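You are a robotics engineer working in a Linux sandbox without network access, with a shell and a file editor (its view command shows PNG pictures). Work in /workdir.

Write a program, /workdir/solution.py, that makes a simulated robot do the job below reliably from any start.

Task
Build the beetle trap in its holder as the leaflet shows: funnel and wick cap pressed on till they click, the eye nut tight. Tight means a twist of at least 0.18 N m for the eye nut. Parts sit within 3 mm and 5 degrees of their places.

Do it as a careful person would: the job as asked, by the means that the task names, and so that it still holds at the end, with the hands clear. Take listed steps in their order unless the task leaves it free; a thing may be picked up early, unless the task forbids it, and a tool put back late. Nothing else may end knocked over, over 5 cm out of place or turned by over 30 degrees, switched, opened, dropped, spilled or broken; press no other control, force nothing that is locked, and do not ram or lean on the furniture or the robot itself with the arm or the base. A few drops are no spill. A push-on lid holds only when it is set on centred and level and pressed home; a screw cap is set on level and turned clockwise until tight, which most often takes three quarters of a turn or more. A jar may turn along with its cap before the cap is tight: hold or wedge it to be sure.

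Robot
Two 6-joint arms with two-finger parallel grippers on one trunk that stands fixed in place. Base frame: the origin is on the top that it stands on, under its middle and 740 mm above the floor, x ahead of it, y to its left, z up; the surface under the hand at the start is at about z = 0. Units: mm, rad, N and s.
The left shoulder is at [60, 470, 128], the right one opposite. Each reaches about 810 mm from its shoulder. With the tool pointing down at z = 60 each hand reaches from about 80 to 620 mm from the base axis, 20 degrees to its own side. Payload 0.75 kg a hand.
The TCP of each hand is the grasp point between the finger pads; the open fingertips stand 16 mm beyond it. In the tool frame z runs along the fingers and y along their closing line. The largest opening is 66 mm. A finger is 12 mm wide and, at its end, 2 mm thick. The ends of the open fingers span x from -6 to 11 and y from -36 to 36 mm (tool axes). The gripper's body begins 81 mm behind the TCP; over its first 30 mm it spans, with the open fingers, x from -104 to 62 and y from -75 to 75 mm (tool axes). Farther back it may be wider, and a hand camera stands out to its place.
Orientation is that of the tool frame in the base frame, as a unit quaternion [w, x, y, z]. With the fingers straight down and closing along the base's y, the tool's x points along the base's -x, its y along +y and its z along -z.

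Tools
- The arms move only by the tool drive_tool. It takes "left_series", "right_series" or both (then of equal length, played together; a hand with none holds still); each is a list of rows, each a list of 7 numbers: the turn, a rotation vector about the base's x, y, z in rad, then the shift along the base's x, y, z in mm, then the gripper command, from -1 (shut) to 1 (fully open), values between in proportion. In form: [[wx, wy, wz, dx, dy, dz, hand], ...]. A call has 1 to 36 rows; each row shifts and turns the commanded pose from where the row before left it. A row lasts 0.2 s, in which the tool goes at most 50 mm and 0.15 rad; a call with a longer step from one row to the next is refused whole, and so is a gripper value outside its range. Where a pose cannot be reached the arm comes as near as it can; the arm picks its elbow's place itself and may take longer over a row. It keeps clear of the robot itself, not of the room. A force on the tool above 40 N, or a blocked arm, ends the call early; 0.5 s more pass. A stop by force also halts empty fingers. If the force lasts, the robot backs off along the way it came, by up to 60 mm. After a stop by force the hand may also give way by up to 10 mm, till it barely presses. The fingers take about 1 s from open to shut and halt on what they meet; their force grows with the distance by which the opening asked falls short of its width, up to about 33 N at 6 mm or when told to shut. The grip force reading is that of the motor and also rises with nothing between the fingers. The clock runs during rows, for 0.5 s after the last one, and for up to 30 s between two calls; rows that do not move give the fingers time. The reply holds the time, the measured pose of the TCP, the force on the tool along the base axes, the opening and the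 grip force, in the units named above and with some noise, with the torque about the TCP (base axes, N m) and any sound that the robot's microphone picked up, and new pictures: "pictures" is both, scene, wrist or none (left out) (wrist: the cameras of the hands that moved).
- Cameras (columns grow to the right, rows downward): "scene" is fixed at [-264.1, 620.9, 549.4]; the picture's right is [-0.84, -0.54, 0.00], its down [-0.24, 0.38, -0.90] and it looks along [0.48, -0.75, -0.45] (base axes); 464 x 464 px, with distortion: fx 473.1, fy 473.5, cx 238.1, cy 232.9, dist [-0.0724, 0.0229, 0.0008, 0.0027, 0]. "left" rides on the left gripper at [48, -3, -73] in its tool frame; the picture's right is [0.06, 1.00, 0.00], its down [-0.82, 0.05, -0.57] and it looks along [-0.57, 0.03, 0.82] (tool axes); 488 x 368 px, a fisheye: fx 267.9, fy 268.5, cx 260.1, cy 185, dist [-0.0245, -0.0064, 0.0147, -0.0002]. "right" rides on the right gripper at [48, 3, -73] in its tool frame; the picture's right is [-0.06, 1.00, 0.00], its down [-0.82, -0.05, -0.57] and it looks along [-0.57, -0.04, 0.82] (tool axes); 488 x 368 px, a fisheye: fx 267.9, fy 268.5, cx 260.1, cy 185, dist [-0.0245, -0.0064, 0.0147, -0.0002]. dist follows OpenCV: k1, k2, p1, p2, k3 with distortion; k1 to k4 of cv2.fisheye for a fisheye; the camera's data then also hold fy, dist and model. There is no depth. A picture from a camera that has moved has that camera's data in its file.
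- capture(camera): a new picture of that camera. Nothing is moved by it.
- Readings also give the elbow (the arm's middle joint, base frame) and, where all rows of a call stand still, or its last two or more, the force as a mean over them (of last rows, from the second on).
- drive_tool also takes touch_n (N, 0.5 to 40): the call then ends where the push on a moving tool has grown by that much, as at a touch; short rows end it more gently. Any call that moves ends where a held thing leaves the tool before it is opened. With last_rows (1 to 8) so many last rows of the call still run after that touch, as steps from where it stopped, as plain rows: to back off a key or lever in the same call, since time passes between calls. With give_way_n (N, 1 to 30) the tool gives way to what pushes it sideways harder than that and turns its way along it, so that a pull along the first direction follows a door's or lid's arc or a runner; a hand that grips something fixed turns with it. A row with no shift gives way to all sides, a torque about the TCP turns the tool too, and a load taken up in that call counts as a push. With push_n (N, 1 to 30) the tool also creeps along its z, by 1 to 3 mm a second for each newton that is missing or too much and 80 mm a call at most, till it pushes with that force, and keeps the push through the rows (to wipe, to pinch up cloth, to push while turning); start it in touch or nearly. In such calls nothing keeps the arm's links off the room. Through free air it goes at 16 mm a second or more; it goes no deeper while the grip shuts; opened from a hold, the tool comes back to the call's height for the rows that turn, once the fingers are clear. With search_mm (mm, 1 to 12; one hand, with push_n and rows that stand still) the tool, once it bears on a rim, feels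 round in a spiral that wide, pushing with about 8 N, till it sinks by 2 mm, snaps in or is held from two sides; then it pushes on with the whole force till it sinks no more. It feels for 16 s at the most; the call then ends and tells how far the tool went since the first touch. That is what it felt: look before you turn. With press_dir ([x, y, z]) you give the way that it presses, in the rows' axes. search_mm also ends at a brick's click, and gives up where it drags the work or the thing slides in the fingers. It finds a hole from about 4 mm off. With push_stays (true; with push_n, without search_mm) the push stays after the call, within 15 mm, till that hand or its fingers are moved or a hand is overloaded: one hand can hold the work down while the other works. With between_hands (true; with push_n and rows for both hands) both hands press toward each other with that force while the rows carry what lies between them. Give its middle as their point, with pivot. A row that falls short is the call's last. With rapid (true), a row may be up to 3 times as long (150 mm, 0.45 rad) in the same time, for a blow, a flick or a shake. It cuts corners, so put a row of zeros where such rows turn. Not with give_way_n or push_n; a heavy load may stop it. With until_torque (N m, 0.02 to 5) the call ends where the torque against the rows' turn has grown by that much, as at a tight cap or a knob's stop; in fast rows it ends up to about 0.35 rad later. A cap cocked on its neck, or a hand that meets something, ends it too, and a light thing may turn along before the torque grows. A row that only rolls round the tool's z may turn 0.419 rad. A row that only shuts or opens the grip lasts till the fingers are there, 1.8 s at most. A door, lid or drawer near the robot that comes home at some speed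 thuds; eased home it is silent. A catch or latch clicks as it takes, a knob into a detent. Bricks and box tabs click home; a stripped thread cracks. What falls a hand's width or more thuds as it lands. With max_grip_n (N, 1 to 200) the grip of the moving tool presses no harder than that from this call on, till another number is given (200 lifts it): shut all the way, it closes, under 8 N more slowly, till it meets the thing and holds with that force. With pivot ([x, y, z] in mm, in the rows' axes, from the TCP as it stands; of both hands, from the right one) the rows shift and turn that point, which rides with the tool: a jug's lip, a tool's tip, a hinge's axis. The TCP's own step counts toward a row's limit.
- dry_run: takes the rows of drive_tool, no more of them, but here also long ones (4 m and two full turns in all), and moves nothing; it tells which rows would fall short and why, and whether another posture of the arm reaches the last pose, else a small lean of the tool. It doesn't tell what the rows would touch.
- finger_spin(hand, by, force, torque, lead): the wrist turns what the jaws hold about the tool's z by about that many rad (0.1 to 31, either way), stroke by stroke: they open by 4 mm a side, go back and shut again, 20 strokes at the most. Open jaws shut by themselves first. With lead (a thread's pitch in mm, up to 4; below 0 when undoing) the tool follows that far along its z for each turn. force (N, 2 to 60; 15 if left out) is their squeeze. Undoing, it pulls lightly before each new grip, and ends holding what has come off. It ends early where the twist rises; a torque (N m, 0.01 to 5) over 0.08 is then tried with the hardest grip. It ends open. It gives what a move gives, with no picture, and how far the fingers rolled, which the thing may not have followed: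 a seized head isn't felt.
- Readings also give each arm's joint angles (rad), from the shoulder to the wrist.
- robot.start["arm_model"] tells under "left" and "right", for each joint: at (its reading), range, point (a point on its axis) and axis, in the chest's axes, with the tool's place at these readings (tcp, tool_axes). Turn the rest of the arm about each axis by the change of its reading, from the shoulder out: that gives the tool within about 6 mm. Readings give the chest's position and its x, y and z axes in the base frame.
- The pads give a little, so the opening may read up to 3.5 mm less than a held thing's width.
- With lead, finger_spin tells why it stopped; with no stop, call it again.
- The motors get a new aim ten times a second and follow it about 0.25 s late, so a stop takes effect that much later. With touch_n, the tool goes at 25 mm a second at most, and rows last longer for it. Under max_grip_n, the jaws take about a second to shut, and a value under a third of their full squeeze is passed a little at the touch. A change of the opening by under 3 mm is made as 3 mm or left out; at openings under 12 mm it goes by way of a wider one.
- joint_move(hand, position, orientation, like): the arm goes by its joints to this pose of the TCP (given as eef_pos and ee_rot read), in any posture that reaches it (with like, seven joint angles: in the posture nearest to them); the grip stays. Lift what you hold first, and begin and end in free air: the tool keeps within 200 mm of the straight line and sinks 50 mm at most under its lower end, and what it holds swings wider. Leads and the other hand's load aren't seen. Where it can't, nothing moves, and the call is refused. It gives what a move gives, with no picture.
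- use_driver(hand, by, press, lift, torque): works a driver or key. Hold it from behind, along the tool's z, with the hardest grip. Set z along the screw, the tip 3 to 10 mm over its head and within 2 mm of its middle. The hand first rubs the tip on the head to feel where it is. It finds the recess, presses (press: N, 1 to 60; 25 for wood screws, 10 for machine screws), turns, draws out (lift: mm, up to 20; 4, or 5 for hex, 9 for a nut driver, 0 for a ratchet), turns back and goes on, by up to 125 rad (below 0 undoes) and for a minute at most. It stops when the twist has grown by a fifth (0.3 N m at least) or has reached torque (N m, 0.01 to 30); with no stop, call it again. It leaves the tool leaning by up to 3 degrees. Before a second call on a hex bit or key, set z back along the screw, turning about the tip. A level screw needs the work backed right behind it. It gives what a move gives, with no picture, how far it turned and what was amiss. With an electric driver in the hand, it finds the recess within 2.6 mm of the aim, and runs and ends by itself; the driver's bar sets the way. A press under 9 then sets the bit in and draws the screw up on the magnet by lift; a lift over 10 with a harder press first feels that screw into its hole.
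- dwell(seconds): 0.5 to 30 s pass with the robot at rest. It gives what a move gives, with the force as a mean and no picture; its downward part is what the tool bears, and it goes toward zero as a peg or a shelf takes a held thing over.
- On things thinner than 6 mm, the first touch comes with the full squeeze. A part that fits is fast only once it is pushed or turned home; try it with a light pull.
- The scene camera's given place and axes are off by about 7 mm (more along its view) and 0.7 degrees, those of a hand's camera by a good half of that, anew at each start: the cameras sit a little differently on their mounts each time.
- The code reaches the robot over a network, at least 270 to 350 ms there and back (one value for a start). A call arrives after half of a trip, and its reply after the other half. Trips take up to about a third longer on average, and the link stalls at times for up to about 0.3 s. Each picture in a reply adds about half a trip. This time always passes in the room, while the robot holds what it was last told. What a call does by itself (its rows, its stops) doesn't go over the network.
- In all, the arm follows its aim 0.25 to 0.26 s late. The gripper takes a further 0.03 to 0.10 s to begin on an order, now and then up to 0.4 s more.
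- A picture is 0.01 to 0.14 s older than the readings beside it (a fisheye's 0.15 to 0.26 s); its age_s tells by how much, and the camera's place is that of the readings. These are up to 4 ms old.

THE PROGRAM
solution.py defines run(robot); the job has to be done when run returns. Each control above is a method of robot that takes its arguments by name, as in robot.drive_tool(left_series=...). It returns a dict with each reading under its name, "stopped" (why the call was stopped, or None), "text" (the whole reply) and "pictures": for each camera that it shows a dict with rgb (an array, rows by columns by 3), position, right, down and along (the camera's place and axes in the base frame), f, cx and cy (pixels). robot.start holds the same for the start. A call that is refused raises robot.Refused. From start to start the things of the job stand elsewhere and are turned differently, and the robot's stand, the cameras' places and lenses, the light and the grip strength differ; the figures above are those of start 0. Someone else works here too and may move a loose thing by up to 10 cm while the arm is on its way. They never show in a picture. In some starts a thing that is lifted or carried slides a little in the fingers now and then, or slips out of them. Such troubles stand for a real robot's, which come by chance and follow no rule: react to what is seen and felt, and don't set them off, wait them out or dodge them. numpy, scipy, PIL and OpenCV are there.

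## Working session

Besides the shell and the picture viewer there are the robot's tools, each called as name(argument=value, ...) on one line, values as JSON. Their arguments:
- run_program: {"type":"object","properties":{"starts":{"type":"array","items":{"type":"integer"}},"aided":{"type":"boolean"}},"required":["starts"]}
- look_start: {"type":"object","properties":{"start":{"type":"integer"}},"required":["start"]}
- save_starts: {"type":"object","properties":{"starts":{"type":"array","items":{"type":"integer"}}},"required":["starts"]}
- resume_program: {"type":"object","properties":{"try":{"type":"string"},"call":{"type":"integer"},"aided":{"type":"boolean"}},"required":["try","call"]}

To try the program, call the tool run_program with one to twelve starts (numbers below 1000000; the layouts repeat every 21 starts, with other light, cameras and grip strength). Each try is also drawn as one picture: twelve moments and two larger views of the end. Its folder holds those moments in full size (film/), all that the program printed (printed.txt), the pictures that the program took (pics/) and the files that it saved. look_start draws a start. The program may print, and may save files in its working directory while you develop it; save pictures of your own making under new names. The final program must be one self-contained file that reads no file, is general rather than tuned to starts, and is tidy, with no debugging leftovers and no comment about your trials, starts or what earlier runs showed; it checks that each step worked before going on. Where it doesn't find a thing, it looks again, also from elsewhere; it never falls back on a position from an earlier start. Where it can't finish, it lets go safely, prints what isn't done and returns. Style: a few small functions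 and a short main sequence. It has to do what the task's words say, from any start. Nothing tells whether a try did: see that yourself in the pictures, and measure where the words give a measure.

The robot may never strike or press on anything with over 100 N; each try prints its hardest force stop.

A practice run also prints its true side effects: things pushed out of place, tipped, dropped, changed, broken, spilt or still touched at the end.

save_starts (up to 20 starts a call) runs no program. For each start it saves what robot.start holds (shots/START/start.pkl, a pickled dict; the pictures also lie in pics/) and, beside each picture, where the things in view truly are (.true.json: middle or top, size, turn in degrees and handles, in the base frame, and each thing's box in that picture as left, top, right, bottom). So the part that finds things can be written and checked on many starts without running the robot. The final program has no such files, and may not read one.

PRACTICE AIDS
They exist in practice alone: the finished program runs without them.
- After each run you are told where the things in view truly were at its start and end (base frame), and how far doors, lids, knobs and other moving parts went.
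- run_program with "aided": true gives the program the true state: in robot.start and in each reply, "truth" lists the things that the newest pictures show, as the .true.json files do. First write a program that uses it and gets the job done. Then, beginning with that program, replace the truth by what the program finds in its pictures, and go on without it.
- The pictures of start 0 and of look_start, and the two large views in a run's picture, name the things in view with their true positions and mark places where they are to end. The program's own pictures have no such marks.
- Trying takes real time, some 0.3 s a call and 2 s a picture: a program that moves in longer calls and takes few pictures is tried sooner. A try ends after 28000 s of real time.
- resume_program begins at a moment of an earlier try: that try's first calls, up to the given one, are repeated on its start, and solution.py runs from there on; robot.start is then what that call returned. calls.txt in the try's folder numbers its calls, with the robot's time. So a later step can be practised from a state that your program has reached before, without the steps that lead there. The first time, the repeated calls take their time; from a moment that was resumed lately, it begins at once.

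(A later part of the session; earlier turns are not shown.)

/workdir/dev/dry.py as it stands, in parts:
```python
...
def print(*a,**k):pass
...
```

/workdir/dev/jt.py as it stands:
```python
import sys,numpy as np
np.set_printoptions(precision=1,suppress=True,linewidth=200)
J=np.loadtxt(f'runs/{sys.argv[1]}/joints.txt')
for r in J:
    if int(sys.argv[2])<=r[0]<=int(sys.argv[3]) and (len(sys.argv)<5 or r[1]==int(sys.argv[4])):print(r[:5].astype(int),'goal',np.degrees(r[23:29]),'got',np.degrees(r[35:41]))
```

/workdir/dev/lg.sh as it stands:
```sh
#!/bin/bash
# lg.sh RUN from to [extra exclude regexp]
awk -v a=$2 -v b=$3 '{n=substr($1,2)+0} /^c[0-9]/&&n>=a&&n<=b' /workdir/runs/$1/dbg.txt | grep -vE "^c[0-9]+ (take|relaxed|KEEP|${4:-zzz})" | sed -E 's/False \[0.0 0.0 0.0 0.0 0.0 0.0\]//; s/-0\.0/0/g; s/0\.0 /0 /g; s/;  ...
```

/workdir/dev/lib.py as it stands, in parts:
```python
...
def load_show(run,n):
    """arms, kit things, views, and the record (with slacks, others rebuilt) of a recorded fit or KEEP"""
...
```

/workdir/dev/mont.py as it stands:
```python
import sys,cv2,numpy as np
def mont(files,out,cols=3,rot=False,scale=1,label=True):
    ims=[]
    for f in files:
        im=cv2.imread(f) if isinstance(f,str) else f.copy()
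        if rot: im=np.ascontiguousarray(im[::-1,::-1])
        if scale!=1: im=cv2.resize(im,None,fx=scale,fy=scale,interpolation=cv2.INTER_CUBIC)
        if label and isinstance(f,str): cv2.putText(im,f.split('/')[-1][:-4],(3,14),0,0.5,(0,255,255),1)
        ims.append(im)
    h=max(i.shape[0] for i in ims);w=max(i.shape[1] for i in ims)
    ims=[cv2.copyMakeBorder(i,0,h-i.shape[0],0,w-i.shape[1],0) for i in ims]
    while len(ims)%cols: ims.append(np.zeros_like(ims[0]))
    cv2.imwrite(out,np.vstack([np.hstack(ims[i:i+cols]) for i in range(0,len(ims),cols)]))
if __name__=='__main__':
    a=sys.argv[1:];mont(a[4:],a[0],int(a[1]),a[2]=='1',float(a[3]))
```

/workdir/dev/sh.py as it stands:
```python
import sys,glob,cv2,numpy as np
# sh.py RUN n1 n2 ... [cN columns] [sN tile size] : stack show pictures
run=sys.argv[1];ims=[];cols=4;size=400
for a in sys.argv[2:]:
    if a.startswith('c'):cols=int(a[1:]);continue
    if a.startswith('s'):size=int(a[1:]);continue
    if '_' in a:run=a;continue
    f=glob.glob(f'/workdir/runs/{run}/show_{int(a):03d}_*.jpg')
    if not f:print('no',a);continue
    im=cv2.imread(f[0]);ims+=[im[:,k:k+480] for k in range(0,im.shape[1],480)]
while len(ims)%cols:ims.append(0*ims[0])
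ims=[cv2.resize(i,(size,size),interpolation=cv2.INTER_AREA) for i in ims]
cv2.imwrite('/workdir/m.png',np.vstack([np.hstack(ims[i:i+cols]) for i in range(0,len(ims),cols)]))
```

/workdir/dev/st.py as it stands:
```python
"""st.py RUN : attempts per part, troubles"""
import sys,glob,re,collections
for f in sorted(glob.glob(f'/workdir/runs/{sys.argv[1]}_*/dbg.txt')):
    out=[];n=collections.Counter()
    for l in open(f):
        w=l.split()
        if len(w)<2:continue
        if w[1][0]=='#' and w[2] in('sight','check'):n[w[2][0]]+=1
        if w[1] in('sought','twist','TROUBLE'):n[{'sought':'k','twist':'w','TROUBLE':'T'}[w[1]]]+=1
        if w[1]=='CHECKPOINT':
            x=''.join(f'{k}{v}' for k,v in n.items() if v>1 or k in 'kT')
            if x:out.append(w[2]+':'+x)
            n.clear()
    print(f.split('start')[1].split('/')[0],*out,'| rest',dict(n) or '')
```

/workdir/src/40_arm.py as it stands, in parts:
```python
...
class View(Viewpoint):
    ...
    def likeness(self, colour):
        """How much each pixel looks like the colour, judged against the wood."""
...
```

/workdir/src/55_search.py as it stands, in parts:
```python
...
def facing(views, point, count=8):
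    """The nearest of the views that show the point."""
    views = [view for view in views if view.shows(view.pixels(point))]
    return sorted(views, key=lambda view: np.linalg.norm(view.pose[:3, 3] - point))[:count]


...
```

run_program(starts=[29,32,54,34,35,36,37,38,39,40,41,49], aided=true)

```text
start 29: the program ran to its end; ended at 3104 s after 998 calls; force stops 5, the hardest at 59 N; side effects: none; picture: runs/041_start29/film.png
truly, at the start (base frame, mm): catch jar middle [423.0, -53.0, 38.0], turned 56.0 degrees; drain strainer middle [410.0, 157.0, 29.0], turned -168.0 degrees; trap fin middle [241.0, 197.0, 70.0], turned 15.0 degrees; trap fin middle [252.0, 154.0, 70.0], turned 15.0 degrees; trap fin middle [264.0, 110.0, 70.0], turned 15.0 degrees; trap fin middle [275.0, 67.0, 70.0], turned 15.0 degrees; trap roof middle [340.0, -486.0, 12.0], turned -162.0 degrees; lure vial middle [156.0, -83.0, 30.0], turned -160.0 degrees; trap funnel middle [197.0, -283.0, 77.0], turned -76.0 degrees; eye nut middle [51.0, -299.0, 8.0], turned 80.0 degrees; wick cap middle [181.0, -400.0, 10.0], turned 101.0 degrees; trap leaflet middle [609.0, -192.0, 133.0], turned -100.0 degrees; fin rack middle [235.0, 126.0, 22.0], turned -75.0 degrees
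truly, at the end (base frame, mm): catch jar middle [291.0, -139.0, 46.0], turned 0.0 degrees; drain strainer middle [290.0, -138.0, 41.0], turned -90.0 degrees; trap fin middle [286.0, -304.0, 56.0], turned 153.0 degrees; trap fin middle [309.0, -308.0, 107.0], turned 135.0 degrees; trap fin middle [352.0, -334.0, 86.0], turned -25.0 degrees; trap roof middle [289.0, -379.0, 80.0], turned 155.0 degrees; lure vial middle [161.0, -345.0, 12.0], turned -46.0 degrees; trap funnel middle [323.0, -315.0, 71.0], turned -45.0 degrees; eye nut middle [271.0, -411.0, 85.0], turned 93.0 degrees; wick cap middle [206.0, -629.0, 11.0], turned -86.0 degrees; fin rack middle [235.0, 127.0, 22.0], turned -75.0 degrees
the hand missed the strainer; trying again
the strainer is not where it was; trying again
the strainer does not sit as it should; trying again
the cap does not sit as it should; trying again
the cap does not show as it should in the hand; trying again
the cap does not show as it should in the hand; trying again
the cap was let go; trying again
the cap does not go in; trying again
the cap was let go; trying again
the cap does not show as it should in the hand
Stopped: giving up
Not fitted: cap

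start 32: the program ran to its end; ended at 1768 s after 540 calls; force stops 0; side effects: none; picture: runs/041_start32/film.png
truly, at the start (base frame, mm): catch jar middle [320.0, -213.0, 38.0], turned -121.0 degrees; drain strainer middle [333.0, -43.0, 29.0], turned 116.0 degrees; trap fin middle [71.0, 257.0, 70.0], turned 19.0 degrees; trap fin middle [86.0, 214.0, 70.0], turned 19.0 degrees; trap fin middle [100.0, 172.0, 70.0], turned 19.0 degrees; trap fin middle [115.0, 129.0, 70.0], turned 19.0 degrees; trap roof middle [403.0, -478.0, 12.0], turned 161.0 degrees; lure vial middle [173.0, 24.0, 30.0], turned -137.0 degrees; trap funnel middle [87.0, -159.0, 99.0], turned -88.0 degrees; eye nut middle [112.0, -311.0, 8.0], turned -111.0 degrees; wick cap middle [151.0, -608.0, 10.0], turned 42.0 degrees
truly, at the end (base frame, mm): catch jar middle [190.0, -139.0, 46.0], turned -91.0 degrees; trap fin middle [190.0, -179.0, 179.0], turned -90.0 degrees; trap fin middle [151.0, -139.0, 179.0], turned 179.0 degrees; trap fin middle [190.0, -100.0, 179.0], turned 90.0 degrees; trap fin middle [230.0, -140.0, 179.0], turned -1.0 degrees; trap roof middle [191.0, -139.0, 247.0], turned -91.0 degrees; lure vial middle [160.0, -168.0, 237.0], turned -27.0 degrees; trap funnel middle [190.0, -140.0, 174.0], turned 180.0 degrees; eye nut middle [190.0, -140.0, 284.0], turned 162.0 degrees; wick cap middle [160.0, -168.0, 267.0], turned 178.0 degrees; fin rack middle [71.0, 184.0, 22.0], turned -71.0 degrees
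the hand missed the nut; trying again
The trap is built.

start 54: the program ran to its end; ended at 2014 s after 585 calls; force stops 0; side effects: none; picture: runs/041_start54/film.png
truly, at the start (base frame, mm): catch jar middle [171.0, -14.0, 38.0], turned -132.0 degrees; drain strainer middle [358.0, -42.0, 29.0], turned -78.0 degrees; trap fin middle [292.0, 236.0, 70.0], turned 1.0 degrees; trap fin middle [293.0, 191.0, 70.0], turned 1.0 degrees; trap fin middle [294.0, 146.0, 70.0], turned 1.0 degrees; trap fin middle [295.0, 101.0, 70.0], turned 1.0 degrees; trap roof middle [257.0, -511.0, 12.0], turned -175.0 degrees; lure vial middle [162.0, 126.0, 30.0], turned 93.0 degrees; trap funnel middle [317.0, -256.0, 77.0], turned -29.0 degrees; eye nut middle [91.0, -50.0, 8.0], turned 2.0 degrees; wick cap middle [104.0, -354.0, 10.0], turned 86.0 degrees; fin rack middle [270.0, 168.0, 22.0], turned -89.0 degrees; trap leaflet middle [514.0, -193.0, 133.0], turned -90.0 degrees
truly, at the end (base frame, mm): catch jar middle [190.0, -140.0, 46.0], turned 179.0 degrees; trap fin middle [190.0, -180.0, 179.0], turned -91.0 degrees; trap fin middle [150.0, -139.0, 179.0], turned 179.0 degrees; trap fin middle [191.0, -100.0, 179.0], turned 89.0 degrees; trap fin middle [230.0, -141.0, 179.0], turned -1.0 degrees; trap roof middle [190.0, -140.0, 247.0], turned -91.0 degrees; lure vial middle [162.0, 126.0, 30.0], turned 93.0 degrees; trap funnel middle [190.0, -140.0, 174.0], turned -91.0 degrees; eye nut middle [190.0, -140.0, 284.0], turned 10.0 degrees; wick cap middle [240.0, -347.0, 10.0], turned -94.0 degrees; fin rack middle [270.0, 170.0, 22.0], turned -89.0 degrees
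the nut slipped out of the hand; trying again
the right arm was stopped on its way; trying again
the right arm finds no free way; trying again
the right arm finds no free way; trying again
the right arm finds no free way; trying again
the right arm finds no free way; trying again
the right arm finds no free way; trying again
the right arm finds no free way
Stopped: giving up
Not fitted: vial, cap

start 34: the program ran to its end; ended at 934 s after 288 calls; force stops 0; side effects: none; picture: runs/041_start34/film.png
truly, at the start (base frame, mm): catch jar middle [216.0, -6.0, 38.0], turned -110.0 degrees; drain strainer middle [172.0, 75.0, 29.0], turned -157.0 degrees; trap fin middle [398.0, 209.0, 70.0], turned 20.0 degrees; trap fin middle [413.0, 166.0, 70.0], turned 20.0 degrees; trap fin middle [428.0, 124.0, 70.0], turned 20.0 degrees; trap fin middle [443.0, 81.0, 70.0], turned 20.0 degrees; trap roof middle [360.0, -620.0, 12.0], turned -17.0 degrees; lure vial middle [294.0, -34.0, 30.0], turned -57.0 degrees; trap funnel middle [69.0, -239.0, 77.0], turned 126.0 degrees; eye nut middle [223.0, -489.0, 8.0], turned -5.0 degrees; wick cap middle [313.0, -397.0, 10.0], turned 97.0 degrees; trap leaflet middle [616.0, -219.0, 133.0], turned -104.0 degrees; fin rack middle [398.0, 137.0, 22.0], turned -70.0 degrees
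truly, at the end (base frame, mm): catch jar middle [216.0, -6.0, 38.0], turned -110.0 degrees; drain strainer middle [172.0, 75.0, 29.0], turned -157.0 degrees; trap fin middle [398.0, 209.0, 70.0], turned 20.0 degrees; trap fin middle [413.0, 166.0, 70.0], turned 20.0 degrees; trap fin middle [428.0, 124.0, 70.0], turned 20.0 degrees; trap fin middle [443.0, 81.0, 70.0], turned 20.0 degrees; trap roof middle [360.0, -620.0, 12.0], turned -17.0 degrees; lure vial middle [294.0, -34.0, 30.0], turned -57.0 degrees; trap funnel middle [69.0, -239.0, 77.0], turned 126.0 degrees; eye nut middle [223.0, -489.0, 8.0], turned -5.0 degrees; wick cap middle [313.0, -397.0, 10.0], turned 97.0 degrees
the fin 1 is not to be seen; trying again
the fin 1 is not to be seen; trying again
the fin 1 is not to be seen; trying again
the fin 1 is not to be seen; trying again
the fin 1 is not to be seen; trying again
the fin 1 is not to be seen; trying again
the fin 1 is not to be seen
Stopped: giving up
Not fitted: jar, strainer, funnel, fin 1, fin 2, fin 3, fin 4, roof, nut, vial, cap

start 35: the program ran to its end; ended at 1707 s after 558 calls; force stops 0; side effects: none; picture: runs/041_start35/film.png
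truly, at the start (base frame, mm): catch jar middle [170.0, -232.0, 38.0], turned 29.0 degrees; drain strainer middle [117.0, 182.0, 29.0], turned -24.0 degrees; trap fin middle [319.0, 197.0, 70.0], turned 1.0 degrees; trap fin middle [320.0, 152.0, 70.0], turned 1.0 degrees; trap fin middle [321.0, 107.0, 70.0], turned 1.0 degrees; trap fin middle [322.0, 62.0, 70.0], turned 1.0 degrees; trap roof middle [253.0, -531.0, 12.0], turned -13.0 degrees; lure vial middle [461.0, -30.0, 30.0], turned 15.0 degrees; trap funnel middle [414.0, -166.0, 77.0], turned 69.0 degrees; eye nut middle [243.0, -337.0, 8.0], turned 94.0 degrees; wick cap middle [388.0, -347.0, 10.0], turned 70.0 degrees; fin rack middle [297.0, 129.0, 22.0], turned -89.0 degrees
truly, at the end (base frame, mm): catch jar middle [290.0, -139.0, 46.0], turned 0.0 degrees; trap fin middle [290.0, -179.0, 179.0], turned -91.0 degrees; trap fin middle [250.0, -139.0, 179.0], turned 180.0 degrees; trap fin middle [291.0, -101.0, 179.0], turned 89.0 degrees; trap fin middle [330.0, -140.0, 179.0], turned -1.0 degrees; trap roof middle [290.0, -140.0, 247.0], turned -91.0 degrees; lure vial middle [260.0, -169.0, 237.0], turned -129.0 degrees; trap funnel middle [290.0, -139.0, 174.0], turned -90.0 degrees; eye nut middle [290.0, -139.0, 284.0], turned 71.0 degrees; wick cap middle [260.0, -169.0, 267.0], turned 129.0 degrees; fin rack middle [297.0, 124.0, 22.0], turned -89.0 degrees
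The trap is built.

start 36: the program ran to its end; ended at 2112 s after 673 calls; force stops 0; side effects: none; picture: runs/041_start36/film.png
truly, at the start (base frame, mm): catch jar middle [76.0, -230.0, 38.0], turned 14.0 degrees; drain strainer middle [125.0, -136.0, 29.0], turned -12.0 degrees; trap fin middle [308.0, 211.0, 70.0], turned 31.0 degrees; trap fin middle [331.0, 172.0, 70.0], turned 31.0 degrees; trap fin middle [354.0, 133.0, 70.0], turned 31.0 degrees; trap fin middle [377.0, 94.0, 70.0], turned 31.0 degrees; trap roof middle [486.0, -571.0, 12.0], turned -100.0 degrees; lure vial middle [159.0, 52.0, 30.0], turned -122.0 degrees; trap funnel middle [309.0, -358.0, 77.0], turned 167.0 degrees; eye nut middle [239.0, -221.0, 8.0], turned -128.0 degrees; wick cap middle [354.0, -579.0, 10.0], turned 126.0 degrees; fin rack middle [322.0, 140.0, 22.0], turned -59.0 degrees
truly, at the end (base frame, mm): catch jar middle [290.0, -140.0, 46.0], turned -1.0 degrees; trap fin middle [290.0, -179.0, 179.0], turned -91.0 degrees; trap fin middle [252.0, -139.0, 179.0], turned 180.0 degrees; trap fin middle [330.0, -140.0, 179.0], turned 0.0 degrees; trap roof middle [291.0, -139.0, 247.0], turned -92.0 degrees; lure vial middle [259.0, -169.0, 237.0], turned 26.0 degrees; trap funnel middle [290.0, -140.0, 174.0], turned -90.0 degrees; eye nut middle [290.0, -140.0, 284.0], turned 41.0 degrees; wick cap middle [259.0, -169.0, 267.0], turned -49.0 degrees; fin rack middle [322.0, 140.0, 22.0], turned -59.0 degrees
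the strainer does not sit as it should; trying again
the strainer is not where it was; trying again
The trap is built.

start 37: the program ran to its end; ended at 1761 s after 565 calls; force stops 0; side effects: none; picture: runs/041_start37/film.png
truly, at the start (base frame, mm): catch jar middle [96.0, -20.0, 38.0], turned -38.0 degrees; drain strainer middle [428.0, -90.0, 29.0], turned 108.0 degrees; trap fin middle [425.0, 180.0, 70.0], turned -34.0 degrees; trap fin middle [400.0, 143.0, 70.0], turned -34.0 degrees; trap fin middle [375.0, 106.0, 70.0], turned -34.0 degrees; trap fin middle [349.0, 68.0, 70.0], turned -34.0 degrees; trap roof middle [389.0, -526.0, 12.0], turned 11.0 degrees; lure vial middle [143.0, 181.0, 30.0], turned -149.0 degrees; trap funnel middle [207.0, -259.0, 77.0], turned -165.0 degrees; eye nut middle [187.0, -379.0, 8.0], turned 167.0 degrees; wick cap middle [360.0, -227.0, 10.0], turned 141.0 degrees; fin rack middle [368.0, 138.0, 22.0], turned -124.0 degrees
truly, at the end (base frame, mm): catch jar middle [290.0, -140.0, 46.0], turned -1.0 degrees; trap fin middle [290.0, -180.0, 179.0], turned -91.0 degrees; trap fin middle [250.0, -139.0, 179.0], turned 179.0 degrees; trap fin middle [291.0, -100.0, 179.0], turned 89.0 degrees; trap fin middle [330.0, -140.0, 179.0], turned -1.0 degrees; trap roof middle [290.0, -140.0, 247.0], turned -92.0 degrees; lure vial middle [259.0, -169.0, 237.0], turned 106.0 degrees; trap funnel middle [290.0, -140.0, 174.0], turned -91.0 degrees; eye nut middle [290.0, -140.0, 284.0], turned 99.0 degrees; wick cap middle [259.0, -169.0, 267.0], turned 160.0 degrees; fin rack middle [368.0, 139.0, 22.0], turned -124.0 degrees
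The trap is built.

start 38: the program ran to its end; ended at 1802 s after 577 calls; force stops 0; side effects: none; picture: runs/041_start38/film.png
truly, at the start (base frame, mm): catch jar middle [131.0, -114.0, 38.0], turned -74.0 degrees; drain strainer middle [374.0, 109.0, 29.0], turned 65.0 degrees; trap fin middle [249.0, 233.0, 70.0], turned -28.0 degrees; trap fin middle [227.0, 193.0, 70.0], turned -28.0 degrees; trap fin middle [206.0, 154.0, 70.0], turned -28.0 degrees; trap fin middle [185.0, 114.0, 70.0], turned -28.0 degrees; trap roof middle [321.0, -497.0, 12.0], turned -100.0 degrees; lure vial middle [425.0, 276.0, 30.0], turned -51.0 degrees; trap funnel middle [410.0, -268.0, 77.0], turned -88.0 degrees; eye nut middle [134.0, -343.0, 8.0], turned -140.0 degrees; wick cap middle [177.0, -191.0, 10.0], turned -75.0 degrees; fin rack middle [196.0, 185.0, 22.0], turned -118.0 degrees; trap leaflet middle [651.0, -163.0, 133.0], turned -102.0 degrees
truly, at the end (base frame, mm): catch jar middle [290.0, -139.0, 46.0], turned -90.0 degrees; trap fin middle [290.0, -179.0, 179.0], turned -90.0 degrees; trap fin middle [251.0, -139.0, 179.0], turned 180.0 degrees; trap fin middle [290.0, -99.0, 179.0], turned 91.0 degrees; trap fin middle [330.0, -139.0, 179.0], turned 0.0 degrees; trap roof middle [291.0, -139.0, 247.0], turned -90.0 degrees; lure vial middle [260.0, -170.0, 237.0], turned 43.0 degrees; trap funnel middle [290.0, -139.0, 174.0], turned -90.0 degrees; eye nut middle [290.0, -139.0, 284.0], turned -172.0 degrees; wick cap middle [260.0, -170.0, 267.0], turned -95.0 degrees; fin rack middle [196.0, 185.0, 22.0], turned -118.0 degrees
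The trap is built.

start 39: the program ran to its end; ended at 1671 s after 545 calls; force stops 0; side effects: none; picture: runs/041_start39/film.png
truly, at the start (base frame, mm): catch jar middle [126.0, 5.0, 38.0], turned 122.0 degrees; drain strainer middle [205.0, -320.0, 29.0], turned 94.0 degrees; trap fin middle [351.0, 167.0, 70.0], turned -14.0 degrees; trap fin middle [340.0, 124.0, 70.0], turned -14.0 degrees; trap fin middle [329.0, 80.0, 70.0], turned -14.0 degrees; trap fin middle [318.0, 36.0, 70.0], turned -14.0 degrees; trap roof middle [441.0, -538.0, 12.0], turned -144.0 degrees; lure vial middle [355.0, -116.0, 30.0], turned -28.0 degrees; trap funnel middle [325.0, -361.0, 77.0], turned -100.0 degrees; eye nut middle [189.0, -390.0, 8.0], turned 140.0 degrees; wick cap middle [-1.0, -329.0, 10.0], turned -48.0 degrees
truly, at the end (base frame, mm): catch jar middle [240.0, -140.0, 46.0], turned 89.0 degrees; drain strainer middle [241.0, -139.0, 41.0], turned -2.0 degrees; trap fin middle [239.0, -180.0, 179.0], turned -91.0 degrees; trap fin middle [200.0, -139.0, 179.0], turned 179.0 degrees; trap fin middle [241.0, -101.0, 179.0], turned 89.0 degrees; trap fin middle [280.0, -140.0, 179.0], turned -1.0 degrees; trap roof middle [240.0, -140.0, 247.0], turned -92.0 degrees; lure vial middle [209.0, -169.0, 237.0], turned -151.0 degrees; trap funnel middle [240.0, -140.0, 174.0], turned -91.0 degrees; eye nut middle [240.0, -140.0, 284.0], turned 71.0 degrees; wick cap middle [209.0, -169.0, 267.0], turned -112.0 degrees; fin rack middle [311.0, 106.0, 22.0], turned -104.0 degrees
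The trap is built.

start 40: the program ran to its end; ended at 1688 s after 527 calls; force stops 0; side effects: none; picture: runs/041_start40/film.png
truly, at the start (base frame, mm): catch jar middle [253.0, -18.0, 38.0], turned 4.0 degrees; drain strainer middle [391.0, 33.0, 29.0], turned -150.0 degrees; trap fin middle [253.0, 242.0, 70.0], turned 3.0 degrees; trap fin middle [256.0, 197.0, 70.0], turned 3.0 degrees; trap fin middle [258.0, 152.0, 70.0], turned 3.0 degrees; trap fin middle [261.0, 107.0, 70.0], turned 3.0 degrees; trap roof middle [332.0, -549.0, 12.0], turned -67.0 degrees; lure vial middle [83.0, -215.0, 30.0], turned -2.0 degrees; trap funnel middle [284.0, -268.0, 77.0], turned -179.0 degrees; eye nut middle [176.0, -273.0, 8.0], turned -57.0 degrees; wick cap middle [232.0, -392.0, 10.0], turned 7.0 degrees; fin rack middle [233.0, 174.0, 22.0], turned -87.0 degrees; trap leaflet middle [615.0, -42.0, 133.0], turned -107.0 degrees
truly, at the end (base frame, mm): catch jar middle [290.0, -140.0, 46.0], turned -1.0 degrees; trap fin middle [290.0, -180.0, 179.0], turned -91.0 degrees; trap fin middle [250.0, -139.0, 179.0], turned 179.0 degrees; trap fin middle [291.0, -101.0, 179.0], turned 89.0 degrees; trap fin middle [330.0, -141.0, 179.0], turned -1.0 degrees; trap roof middle [290.0, -140.0, 247.0], turned -91.0 degrees; lure vial middle [260.0, -170.0, 237.0], turned -89.0 degrees; trap funnel middle [290.0, -140.0, 174.0], turned 179.0 degrees; eye nut middle [290.0, -140.0, 284.0], turned -167.0 degrees; wick cap middle [260.0, -170.0, 267.0], turned 176.0 degrees; fin rack middle [232.0, 175.0, 22.0], turned -87.0 degrees
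The trap is built.

start 41: the program ran to its end; ended at 2050 s after 632 calls; force stops 0; side effects: none; picture: runs/041_start41/film.png
truly, at the start (base frame, mm): catch jar middle [163.0, -26.0, 38.0], turned 90.0 degrees; drain strainer middle [428.0, 33.0, 29.0], turned -60.0 degrees; trap fin middle [292.0, 240.0, 70.0], turned -1.0 degrees; trap fin middle [291.0, 195.0, 70.0], turned -1.0 degrees; trap fin middle [291.0, 150.0, 70.0], turned -1.0 degrees; trap fin middle [290.0, 105.0, 70.0], turned -1.0 degrees; trap roof middle [264.0, -531.0, 12.0], turned 97.0 degrees; lure vial middle [242.0, -3.0, 30.0], turned -130.0 degrees; trap funnel middle [190.0, -265.0, 77.0], turned -176.0 degrees; eye nut middle [169.0, -108.0, 8.0], turned -135.0 degrees; wick cap middle [387.0, -242.0, 10.0], turned -143.0 degrees; fin rack middle [267.0, 173.0, 22.0], turned -91.0 degrees; trap leaflet middle [608.0, -162.0, 133.0], turned -94.0 degrees
truly, at the end (base frame, mm): catch jar middle [290.0, -140.0, 46.0], turned 89.0 degrees; trap fin middle [290.0, -180.0, 179.0], turned -90.0 degrees; trap fin middle [250.0, -140.0, 179.0], turned 179.0 degrees; trap fin middle [291.0, -101.0, 179.0], turned 89.0 degrees; trap fin middle [329.0, -140.0, 179.0], turned -1.0 degrees; trap roof middle [291.0, -140.0, 247.0], turned -90.0 degrees; lure vial middle [260.0, -170.0, 237.0], turned -122.0 degrees; trap funnel middle [290.0, -140.0, 174.0], turned -1.0 degrees; eye nut middle [290.0, -140.0, 284.0], turned -170.0 degrees; wick cap middle [260.0, -170.0, 267.0], turned 55.0 degrees; fin rack middle [267.0, 173.0, 22.0], turned -91.0 degrees
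the hand missed the strainer; trying again
the strainer is not where it was; trying again
The trap is built.

start 49: the program ran to its end; ended at 1900 s after 611 calls; force stops 0; side effects: none; picture: runs/041_start49/film.png
truly, at the start (base frame, mm): catch jar middle [405.0, 216.0, 38.0], turned -41.0 degrees; drain strainer middle [354.0, -201.0, 29.0], turned -22.0 degrees; trap fin middle [183.0, 207.0, 70.0], turned -12.0 degrees; trap fin middle [174.0, 162.0, 70.0], turned -12.0 degrees; trap fin middle [165.0, 118.0, 70.0], turned -12.0 degrees; trap fin middle [156.0, 74.0, 70.0], turned -12.0 degrees; trap roof middle [362.0, -457.0, 12.0], turned 93.0 degrees; lure vial middle [288.0, 104.0, 30.0], turned 103.0 degrees; trap funnel middle [229.0, -210.0, 77.0], turned 7.0 degrees; eye nut middle [369.0, -71.0, 8.0], turned 172.0 degrees; wick cap middle [185.0, -103.0, 10.0], turned 69.0 degrees; trap leaflet middle [601.0, -154.0, 133.0], turned -86.0 degrees; fin rack middle [146.0, 145.0, 22.0], turned -102.0 degrees
truly, at the end (base frame, mm): catch jar middle [290.0, -40.0, 46.0], turned 89.0 degrees; trap fin middle [289.0, -80.0, 179.0], turned -91.0 degrees; trap fin middle [250.0, -39.0, 179.0], turned 178.0 degrees; trap fin middle [291.0, -1.0, 179.0], turned 88.0 degrees; trap fin middle [330.0, -41.0, 179.0], turned -2.0 degrees; trap roof middle [290.0, -40.0, 247.0], turned -92.0 degrees; lure vial middle [260.0, -70.0, 237.0], turned 87.0 degrees; trap funnel middle [290.0, -40.0, 174.0], turned -91.0 degrees; eye nut middle [290.0, -40.0, 284.0], turned 100.0 degrees; wick cap middle [260.0, -70.0, 267.0], turned 73.0 degrees; fin rack middle [146.0, 145.0, 22.0], turned -102.0 degrees
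the left arm was stopped on its way; trying again
the left arm was stopped on its way; trying again
The trap is built.
```

```bash
cd /workdir; python dev/st.py 041; grep -c RESYNC runs/041_*/dbg.txt | grep -v ":0"; a=$(grep "CHECKPOINT vial" runs/041_start29/dbg.txt | cut -d' ' -f1 | tr -d c); dev/lg.sh 041_start29 $((a-3)) $((a+110)) "follow" | cut -c1-150 | head -50
```

```text
29 jar:s3 strainer:T3s2c3 nut:c2w10 | rest {'s': 18, 'c': 2, 'T': 7}
32 nut:T1c2w10 | rest 
34 | rest {'T': 7}
35 strainer:s3 nut:c2w10 | rest 
36 strainer:s2c4T2 nut:c2w10 cap:s3 | rest 
37 fin1:c2 fin4:s3 nut:c2w10 | rest 
38 funnel:s3 nut:c2w10 | rest 
39 funnel:s3 nut:c2w10 cap:c2 | rest 
40 nut:c2w10 | rest 
41 jar:s3 strainer:T2 nut:c2w10 | rest 
49 strainer:T2 fin3:s3 nut:c2w10 cap:s3 | rest 
54 nut:T1s5c2w10 | rest {'T': 7}
runs/041_start29/dbg.txt:3
c633 #56 check vial 69 86 [1.0 0.1 1.4 -0.2 0.1 0.1] E<-2 -4 -2 t0 y0> E<-2 -5 -1 t0 y-1> 0s
c633 measured vial [-0.5 0.1 0 -0.1 0.1 -0.5]
c633 CHECKPOINT vial t=1999 real=2841 cpu=277
c633 moves cap ('right', 10)
c637 #57 recheck cap 77 [-0.2 0.2 -0.5 0.1 -0.2 0.4] E<-5 -2 -1 t0 y0> 0s
c642 grip cap 20.50 22.00 32.90
c652 #58 sight cap 72 48 [0.5 -0.3 -1.1 0.3 -0.2 0.0] E<-2 -5 -1 t-0 y0> E<-2 -4 -2 t0 y0> 0s
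c652 measured cap [0.9 0.8 20.8 -0.2 -0.2 0.5]
c657 SOUND heard: snap
c657 press 10 [-0.7 -0.4 0.1 0.2 -0.5 -0.2] [1.1 4.1 19.7]
c664 #59 check cap 75 41 [0.8 0.2 -0.5 0.3 0.6 0.0] E<-3 -5 -4 t1 y0> E<-2 -5 -1 t0 y0> 0s
c664 measured cap [-0.1 -0.3 -3.5 0.3 -0.6 -0.4]
c671 #60 check cap 68 47 [0 0.3 0.2 1.0 0.1 0.0] E<-2 -5 -4 t2 y0> E<-2 -5 -0 t1 y0> 0s
c671 measured cap [0 0.3 -3.7 0.9 -0.9 -0.3]
c671 TROUBLE the cap does not sit as it should
c671 moves cap ('right', 1)
c674 #61 recheck cap 77 [-1.5 0.8 0.2 0 -0.1 1.7] E<-4 -4 -4 t2 y0> 0s
c679 grip cap 20.50 22.00 33.10
c683 EVENT vial truly off by [-1.7 -0.3 40.3] tilt 2
c688 #62 sight cap 62 17 [-0.7 -0.8 2.8 -0.5 1.2 0.1] E<-3 -5 -1 t-0 y0> E<2 0 -40 t-1 y0> 0s
c688 TROUBLE the cap does not show as it should in the hand
c688 moves cap ('right', 0)
c692 EVENT vial truly off by [1.3 0.7 19.3] tilt 9
c697 #63 sight cap 59 25 [-0.2 -0.2 4.1 -6.2 3.8 0] E<-2 -3 -0 t-1 y0> E<-0 -1 -20 t-8 y0> 5s
c697 measured cap [-0.5 -0.5 20.3 -7.1 -4.7 -0.1]
c702 press 10 [0.3 0.5 0.7 -0.3 0 -0.2] [0.4 2.5 18.8]
c703 press 21 [0.4 0.2 0.4 -0.3 -0.1 -0.2] [1.3 3.9 29.6]
c704 press 28 [1.0 -1.3 -1.3 -0.8 -0.3 0] [0.8 4.1 32.7]
c705 press 34 [1.1 -1.6 -1.8 -0.8 -0.3 -0.1] [-1.2 0 31.4]
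c709 #64 sight cap 64 58 [-0.1 0.5 1.9 1.8 -1.2 0] E<-3 -3 0 t1 y0> E<-2 -2 -2 t-0 y0> 0s
c709 measured cap [0.3 -0.4 1.2 0.8 0.6 -0.2]
c710 press 10 [-0.5 1.1 1.0 0.2 0.1 -0.1] [-6.4 -5.9 4.6]
c711 press 21 [-0.2 -0.6 0.5 -0.3 0 -0.1] [0.4 1.6 24.5]
c712 press 28 [0 -0.9 0.3 -0.4 -0.1 0.0] [0.8 2.4 32.3]
c713 STOPPED stopped in row 7 (right hand): the force on the tool passed its limit at 40 N 
c713 press 34 [0.6 -1.4 0.7 -0.4 -0.1 0.0] [1.2 0.8 6.0]
c718 EVENT vial truly off by [3.2 4.0 24.7] tilt 1
c719 RESYNC [2.5 -2.2 -8.1 0.8 0.2 0.2]
c724 #65 sight cap 65 20 [-0.4 0.6 -0.6 0.2 -0.4 0.0] E<-3 -2 -0 t0 y0> E<-4 -6 -25 t0 y0> 0s
c724 TROUBLE the cap does not show as it should in the hand
c725 STOPPED stopped in row 5 (right hand): the force on the tool changed by as much as was asked
c727 TROUBLE the cap was let go
```

```bash
cd /workdir && head -14 runs/041_start34/dbg.txt; grep "fin tops" runs/041_*/dbg.txt runs/037_*/dbg.txt | cut -c1-90
```

```text
c56 find roof 0.55 [353.5 -618.3 -0.5] 0.19
c56 find fin tops 0.24 [61.9 -198.5 -0.2] 0.65
c56 find funnel 0.63 [15.9 -173.1 18.6] 54.03
c56 find holder 0.61 [283.4 -139.2 -1.0] 0.35
c56 find leaflet 0.62 [607.4 -219.3 0.1] 0.60
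c56 find jar 0.60 [209.4 -5.3 -0.6] 0.30
c56 find strainer 0.56 [165.7 75.3 -0.4] 0.31
c56 find cap 0.67 [306.8 -394.9 -0.0] 0.07
c56 find nut 0.70 [218.8 -463.8 14.0] 103.61
c56 find vial 0.62 [287.0 -32.9 -0.2] 0.37
c56 KEEP 1
c89 find fin tops 0.34 [413.5 145.6 -1.2] 0.23
c89 TROUBLE the fin 1 is not to be seen
c122 find fin tops 0.34 [413.4 145.7 -1.2] 0.21
runs/041_start29/dbg.txt:c56 find fin tops 0.62 [259.2 127.4 -0.8] 0.02
runs/041_start32/dbg.txt:c56 find fin tops 0.51 [91.9 193.9 -1.2] 0.69
runs/041_start34/dbg.txt:c56 find fin tops 0.24 [61.9 -198.5 -0.2] 0.65
runs/041_start34/dbg.txt:c89 find fin tops 0.34 [413.5 145.6 -1.2] 0.23
runs/041_start34/dbg.txt:c122 find fin tops 0.34 [413.4 145.7 -1.2] 0.21
runs/041_start34/dbg.txt:c155 find fin tops 0.34 [413.4 145.6 -1.3] 0.23
runs/041_start34/dbg.txt:c188 find fin tops 0.34 [413.3 145.6 -1.2] 0.22
runs/041_start34/dbg.txt:c221 find fin tops 0.34 [413.4 145.6 -1.1] 0.22
runs/041_start34/dbg.txt:c254 find fin tops 0.34 [413.4 145.5 -1.1] 0.25
runs/041_start34/dbg.txt:c287 find fin tops 0.34 [413.5 145.5 -1.2] 0.21
runs/041_start35/dbg.txt:c56 find fin tops 0.60 [315.1 124.3 -1.0] 0.16
runs/041_start36/dbg.txt:c56 find fin tops 0.60 [345.9 151.5 -1.1] 0.16
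runs/041_start37/dbg.txt:c56 find fin tops 0.58 [382.3 127.7 -1.3] 0.33
runs/041_start38/dbg.txt:c56 find fin tops 0.52 [212.5 177.3 -1.3] 0.07
runs/041_start39/dbg.txt:c56 find fin tops 0.59 [333.5 99.6 -1.0] 0.03
runs/041_start40/dbg.txt:c56 find fin tops 0.58 [251.1 174.8 -0.9] 0.20
runs/041_start41/dbg.txt:c56 find fin tops 0.56 [293.0 170.9 -1.4] 0.10
runs/041_start49/dbg.txt:c56 find fin tops 0.53 [167.1 142.0 -1.1] 0.12
runs/041_start54/dbg.txt:c56 find fin tops 0.56 [290.3 170.5 -1.5] 0.13
runs/037_start21/dbg.txt:c56 find fin tops 0.61 [250.3 161.0 -1.0] 0.15
runs/037_start22/dbg.txt:c56 find fin tops 0.57 [214.7 204.0 -1.0] 0.18
runs/037_start23/dbg.txt:c56 find fin tops 0.61 [341.4 54.2 -1.2] 0.19
runs/037_start24/dbg.txt:c56 find fin tops 0.56 [307.7 159.8 -1.2] 0.05
runs/037_start25/dbg.txt:c56 find fin tops 0.59 [277.7 112.9 -0.9] 0.14
runs/037_start26/dbg.txt:c56 find fin tops 0.56 [315.1 114.6 -1.1] 0.15
runs/037_start27/dbg.txt:c56 find fin tops 0.51 [363.9 107.2 -0.7] 0.07
runs/037_start27/dbg.txt:c267 find fin tops 0.55 [355.5 128.1 -0.6] 0.04
runs/037_start28/dbg.txt:c56 find fin tops 0.50 [166.9 142.0 -1.2] 0.20
runs/037_start30/dbg.txt:c56 find fin tops 0.62 [392.9 70.8 -0.6] 0.11
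runs/037_start31/dbg.txt:c56 find fin tops 0.58 [193.9 160.1 -0.5] 0.26
```

```bash
cd /workdir && export OMP_NUM_THREADS=1 OPENBLAS_NUM_THREADS=1; python dev/sh.py 041_start29 59 60 c6 s300; cp m.png m1.png; cat > /tmp/f2.py <<'E'
exec(open('/workdir/dev/lib.py').read())
DBG=print
arms,things,views,d=load_show('041_start34',1)
print([a.wood for a in arms])
vs=facing(views,np.array([415,145,90]),8);ims=[]
for v in vs:
    ims.append(np.vstack([v.rgb[...,::-1],np.uint8(255*np.dstack([v.likeness('brown'),0*v.likeness('red'),v.likeness('red')]))]))
print([v.arm.side for v in vs])
cv2.imwrite('m.png',cv2.resize(np.hstack(ims[:6]),None,fx=.62,fy=.62,interpolation=cv2.INTER_AREA))
E
python /tmp/f2.py
```

```text
[array([ 0.21, -0.36], dtype=float32), array([ 0.23, -0.36], dtype=float32)]
['left', 'left', 'left', 'left', 'right', 'left', 'left', 'left']
```

View /workdir/m1.png

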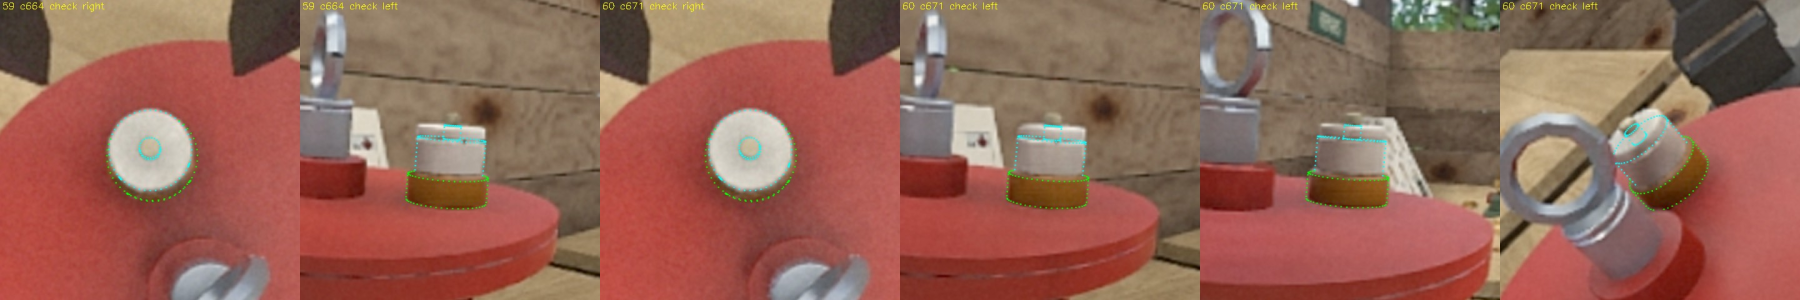

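View /workdir/m.png

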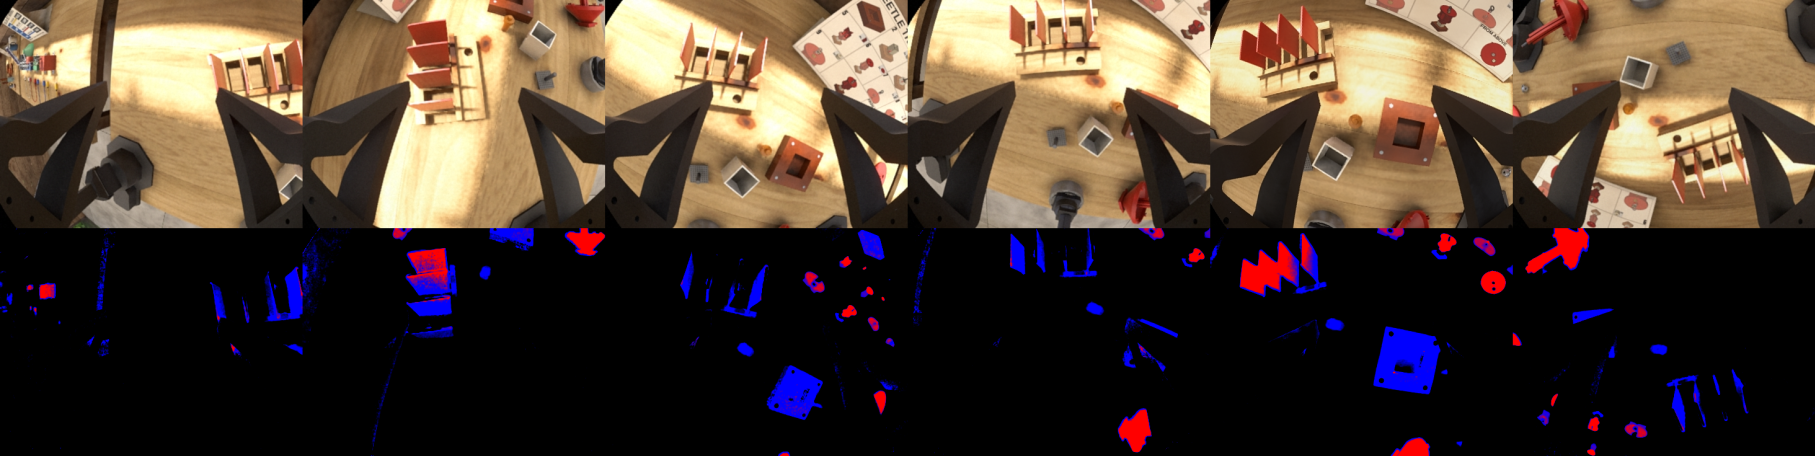

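```bash
cd /workdir && a=$(grep "CHECKPOINT nut" runs/041_start54/dbg.txt | cut -d' ' -f1 | tr -d c); dev/lg.sh 041_start54 $((a-3)) $((a+110)) "follow" | cut -c1-190 | head -14; grep -B4 -A4 "slipped" runs/041_start54/dbg.txt | cut -c1-150; python dev/jt.py 041_start54 $((a-8)) 600
```

```text
c577 #53 check nut 63 75 [-0.2 -0.1 0.3 -0.7 0.3 0.4] E<-0 1 -1 t1 y1> E<1 1 -0 t0 y1> 0s
c577 measured nut [-0.9 0 -3.7 -0.6 0.3 -18.6]
c577 CHECKPOINT nut t=1774 real=2879 cpu=325
c577 over table vial left [296.1 -28.2 0.0]
c578 REACH an: row 27 (row 27: the arm can't take that pose from this posture; short by 5.0 mm and 0.035 rad)
c578 TROUBLE the right arm was stopped on its way
c578 over table vial left [321.5 12.9 0.0]
c579 TROUBLE the right arm finds no free way
c579 over table vial left [321.4 24.1 0.0]
c580 TROUBLE the right arm finds no free way
c580 over table vial left [153.1 54.5 0.0]
c581 TROUBLE the right arm finds no free way
c581 over table vial left [361.4 18.2 0.0]
c582 TROUBLE the right arm finds no free way
c394 #33 recheck nut 69 [3.9 -0.8 -1.4 7.8 15.5 -0.4] E<-1 4 -2 t4 y0> 0s
c398 take [0.4 -0.5 2.3 -0.3 -0.1 0.1]
c399 grip nut 18.90 20.00 30.10
c400 STOPPED stopped in row 6 (left hand): the held thing left the tool; the commanded pose is now the measured one
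c400 TROUBLE the nut slipped out of the hand
c447 KEEP 34
c447 #35 shows_at nut 13 [0.2 -0.3 -1.6 -0.2 0.1 -1.1] E<-3 2 40 t4 y0> 1s
c447 find nut 0.59 [432.9 117.6 13.5] 103.64
c447 moves nut ('left', 65)
[570   1   1   1   0] goal [  68.1    1.2   73.9   -0.7  106.  -121.4] got [  68.1    1.2   73.9   -0.7  105.9 -122.2]
[572   1   1   2   0] goal [  68.1    1.7   71.4   -1.1  107.9 -122.2] got [  68.1    2.    71.2   -0.8  108.1 -121.9]
[573   1   1   3   0] goal [  68.1    2.7   67.1   -1.1  111.2 -122.2] got [  68.1    2.8   66.9   -1.   111.2 -122.1]
[574   1   1   3   0] goal [  68.     4.5   60.7   -1.   115.9 -122.1] got [  68.1    4.4   60.8   -1.1  115.8 -122.2]
[576   0   1  33   0] goal [-58.   37.3  43.3 -62.8  78.3  74. ] got [-57.6  38.4  39.2 -61.1  79.2  69.8]
[578   1   0  37   0] goal [-162.2  -52.    96.5 -126.9  170.6   -3.5] got [-162.2  -52.    96.5 -126.9  170.6   -3.5]
[579   0   1  34   0] goal [  0. -40. 115.   0.  95.   0.] got [ -2.7 -38.4 111.9   1.8  97.   -2.9]
[580   0   1   3   0] goal [  0. -40. 115.   0.  95.   0.] got [ -0.5 -40.  114.6   0.3  95.3  -1.1]
[581   0   1   2   0] goal [  0. -40. 115.   0.  95.   0.] got [ -0.2 -40.  114.9   0.2  95.1   0.2]
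[582   0   1   2   0] goal [  0. -40. 115.   0.  95.   0.] got [ -0.1 -40.  114.9   0.   94.8   0. ]
[583   0   1   2   0] goal [  0. -40. 115.   0.  95.   0.] got [  0.4 -40.1 115.   -0.3  94.8   0.1]
[584   0   1   2   0] goal [  0. -40. 115.   0.  95.   0.] got [  0.1 -40.2 115.   -0.   95.1  -0.1]
[585   0   1   2   0] goal [  0. -40. 115.   0.  95.   0.] got [ -0.3 -39.6 115.    0.3  95.1  -0.5]
```

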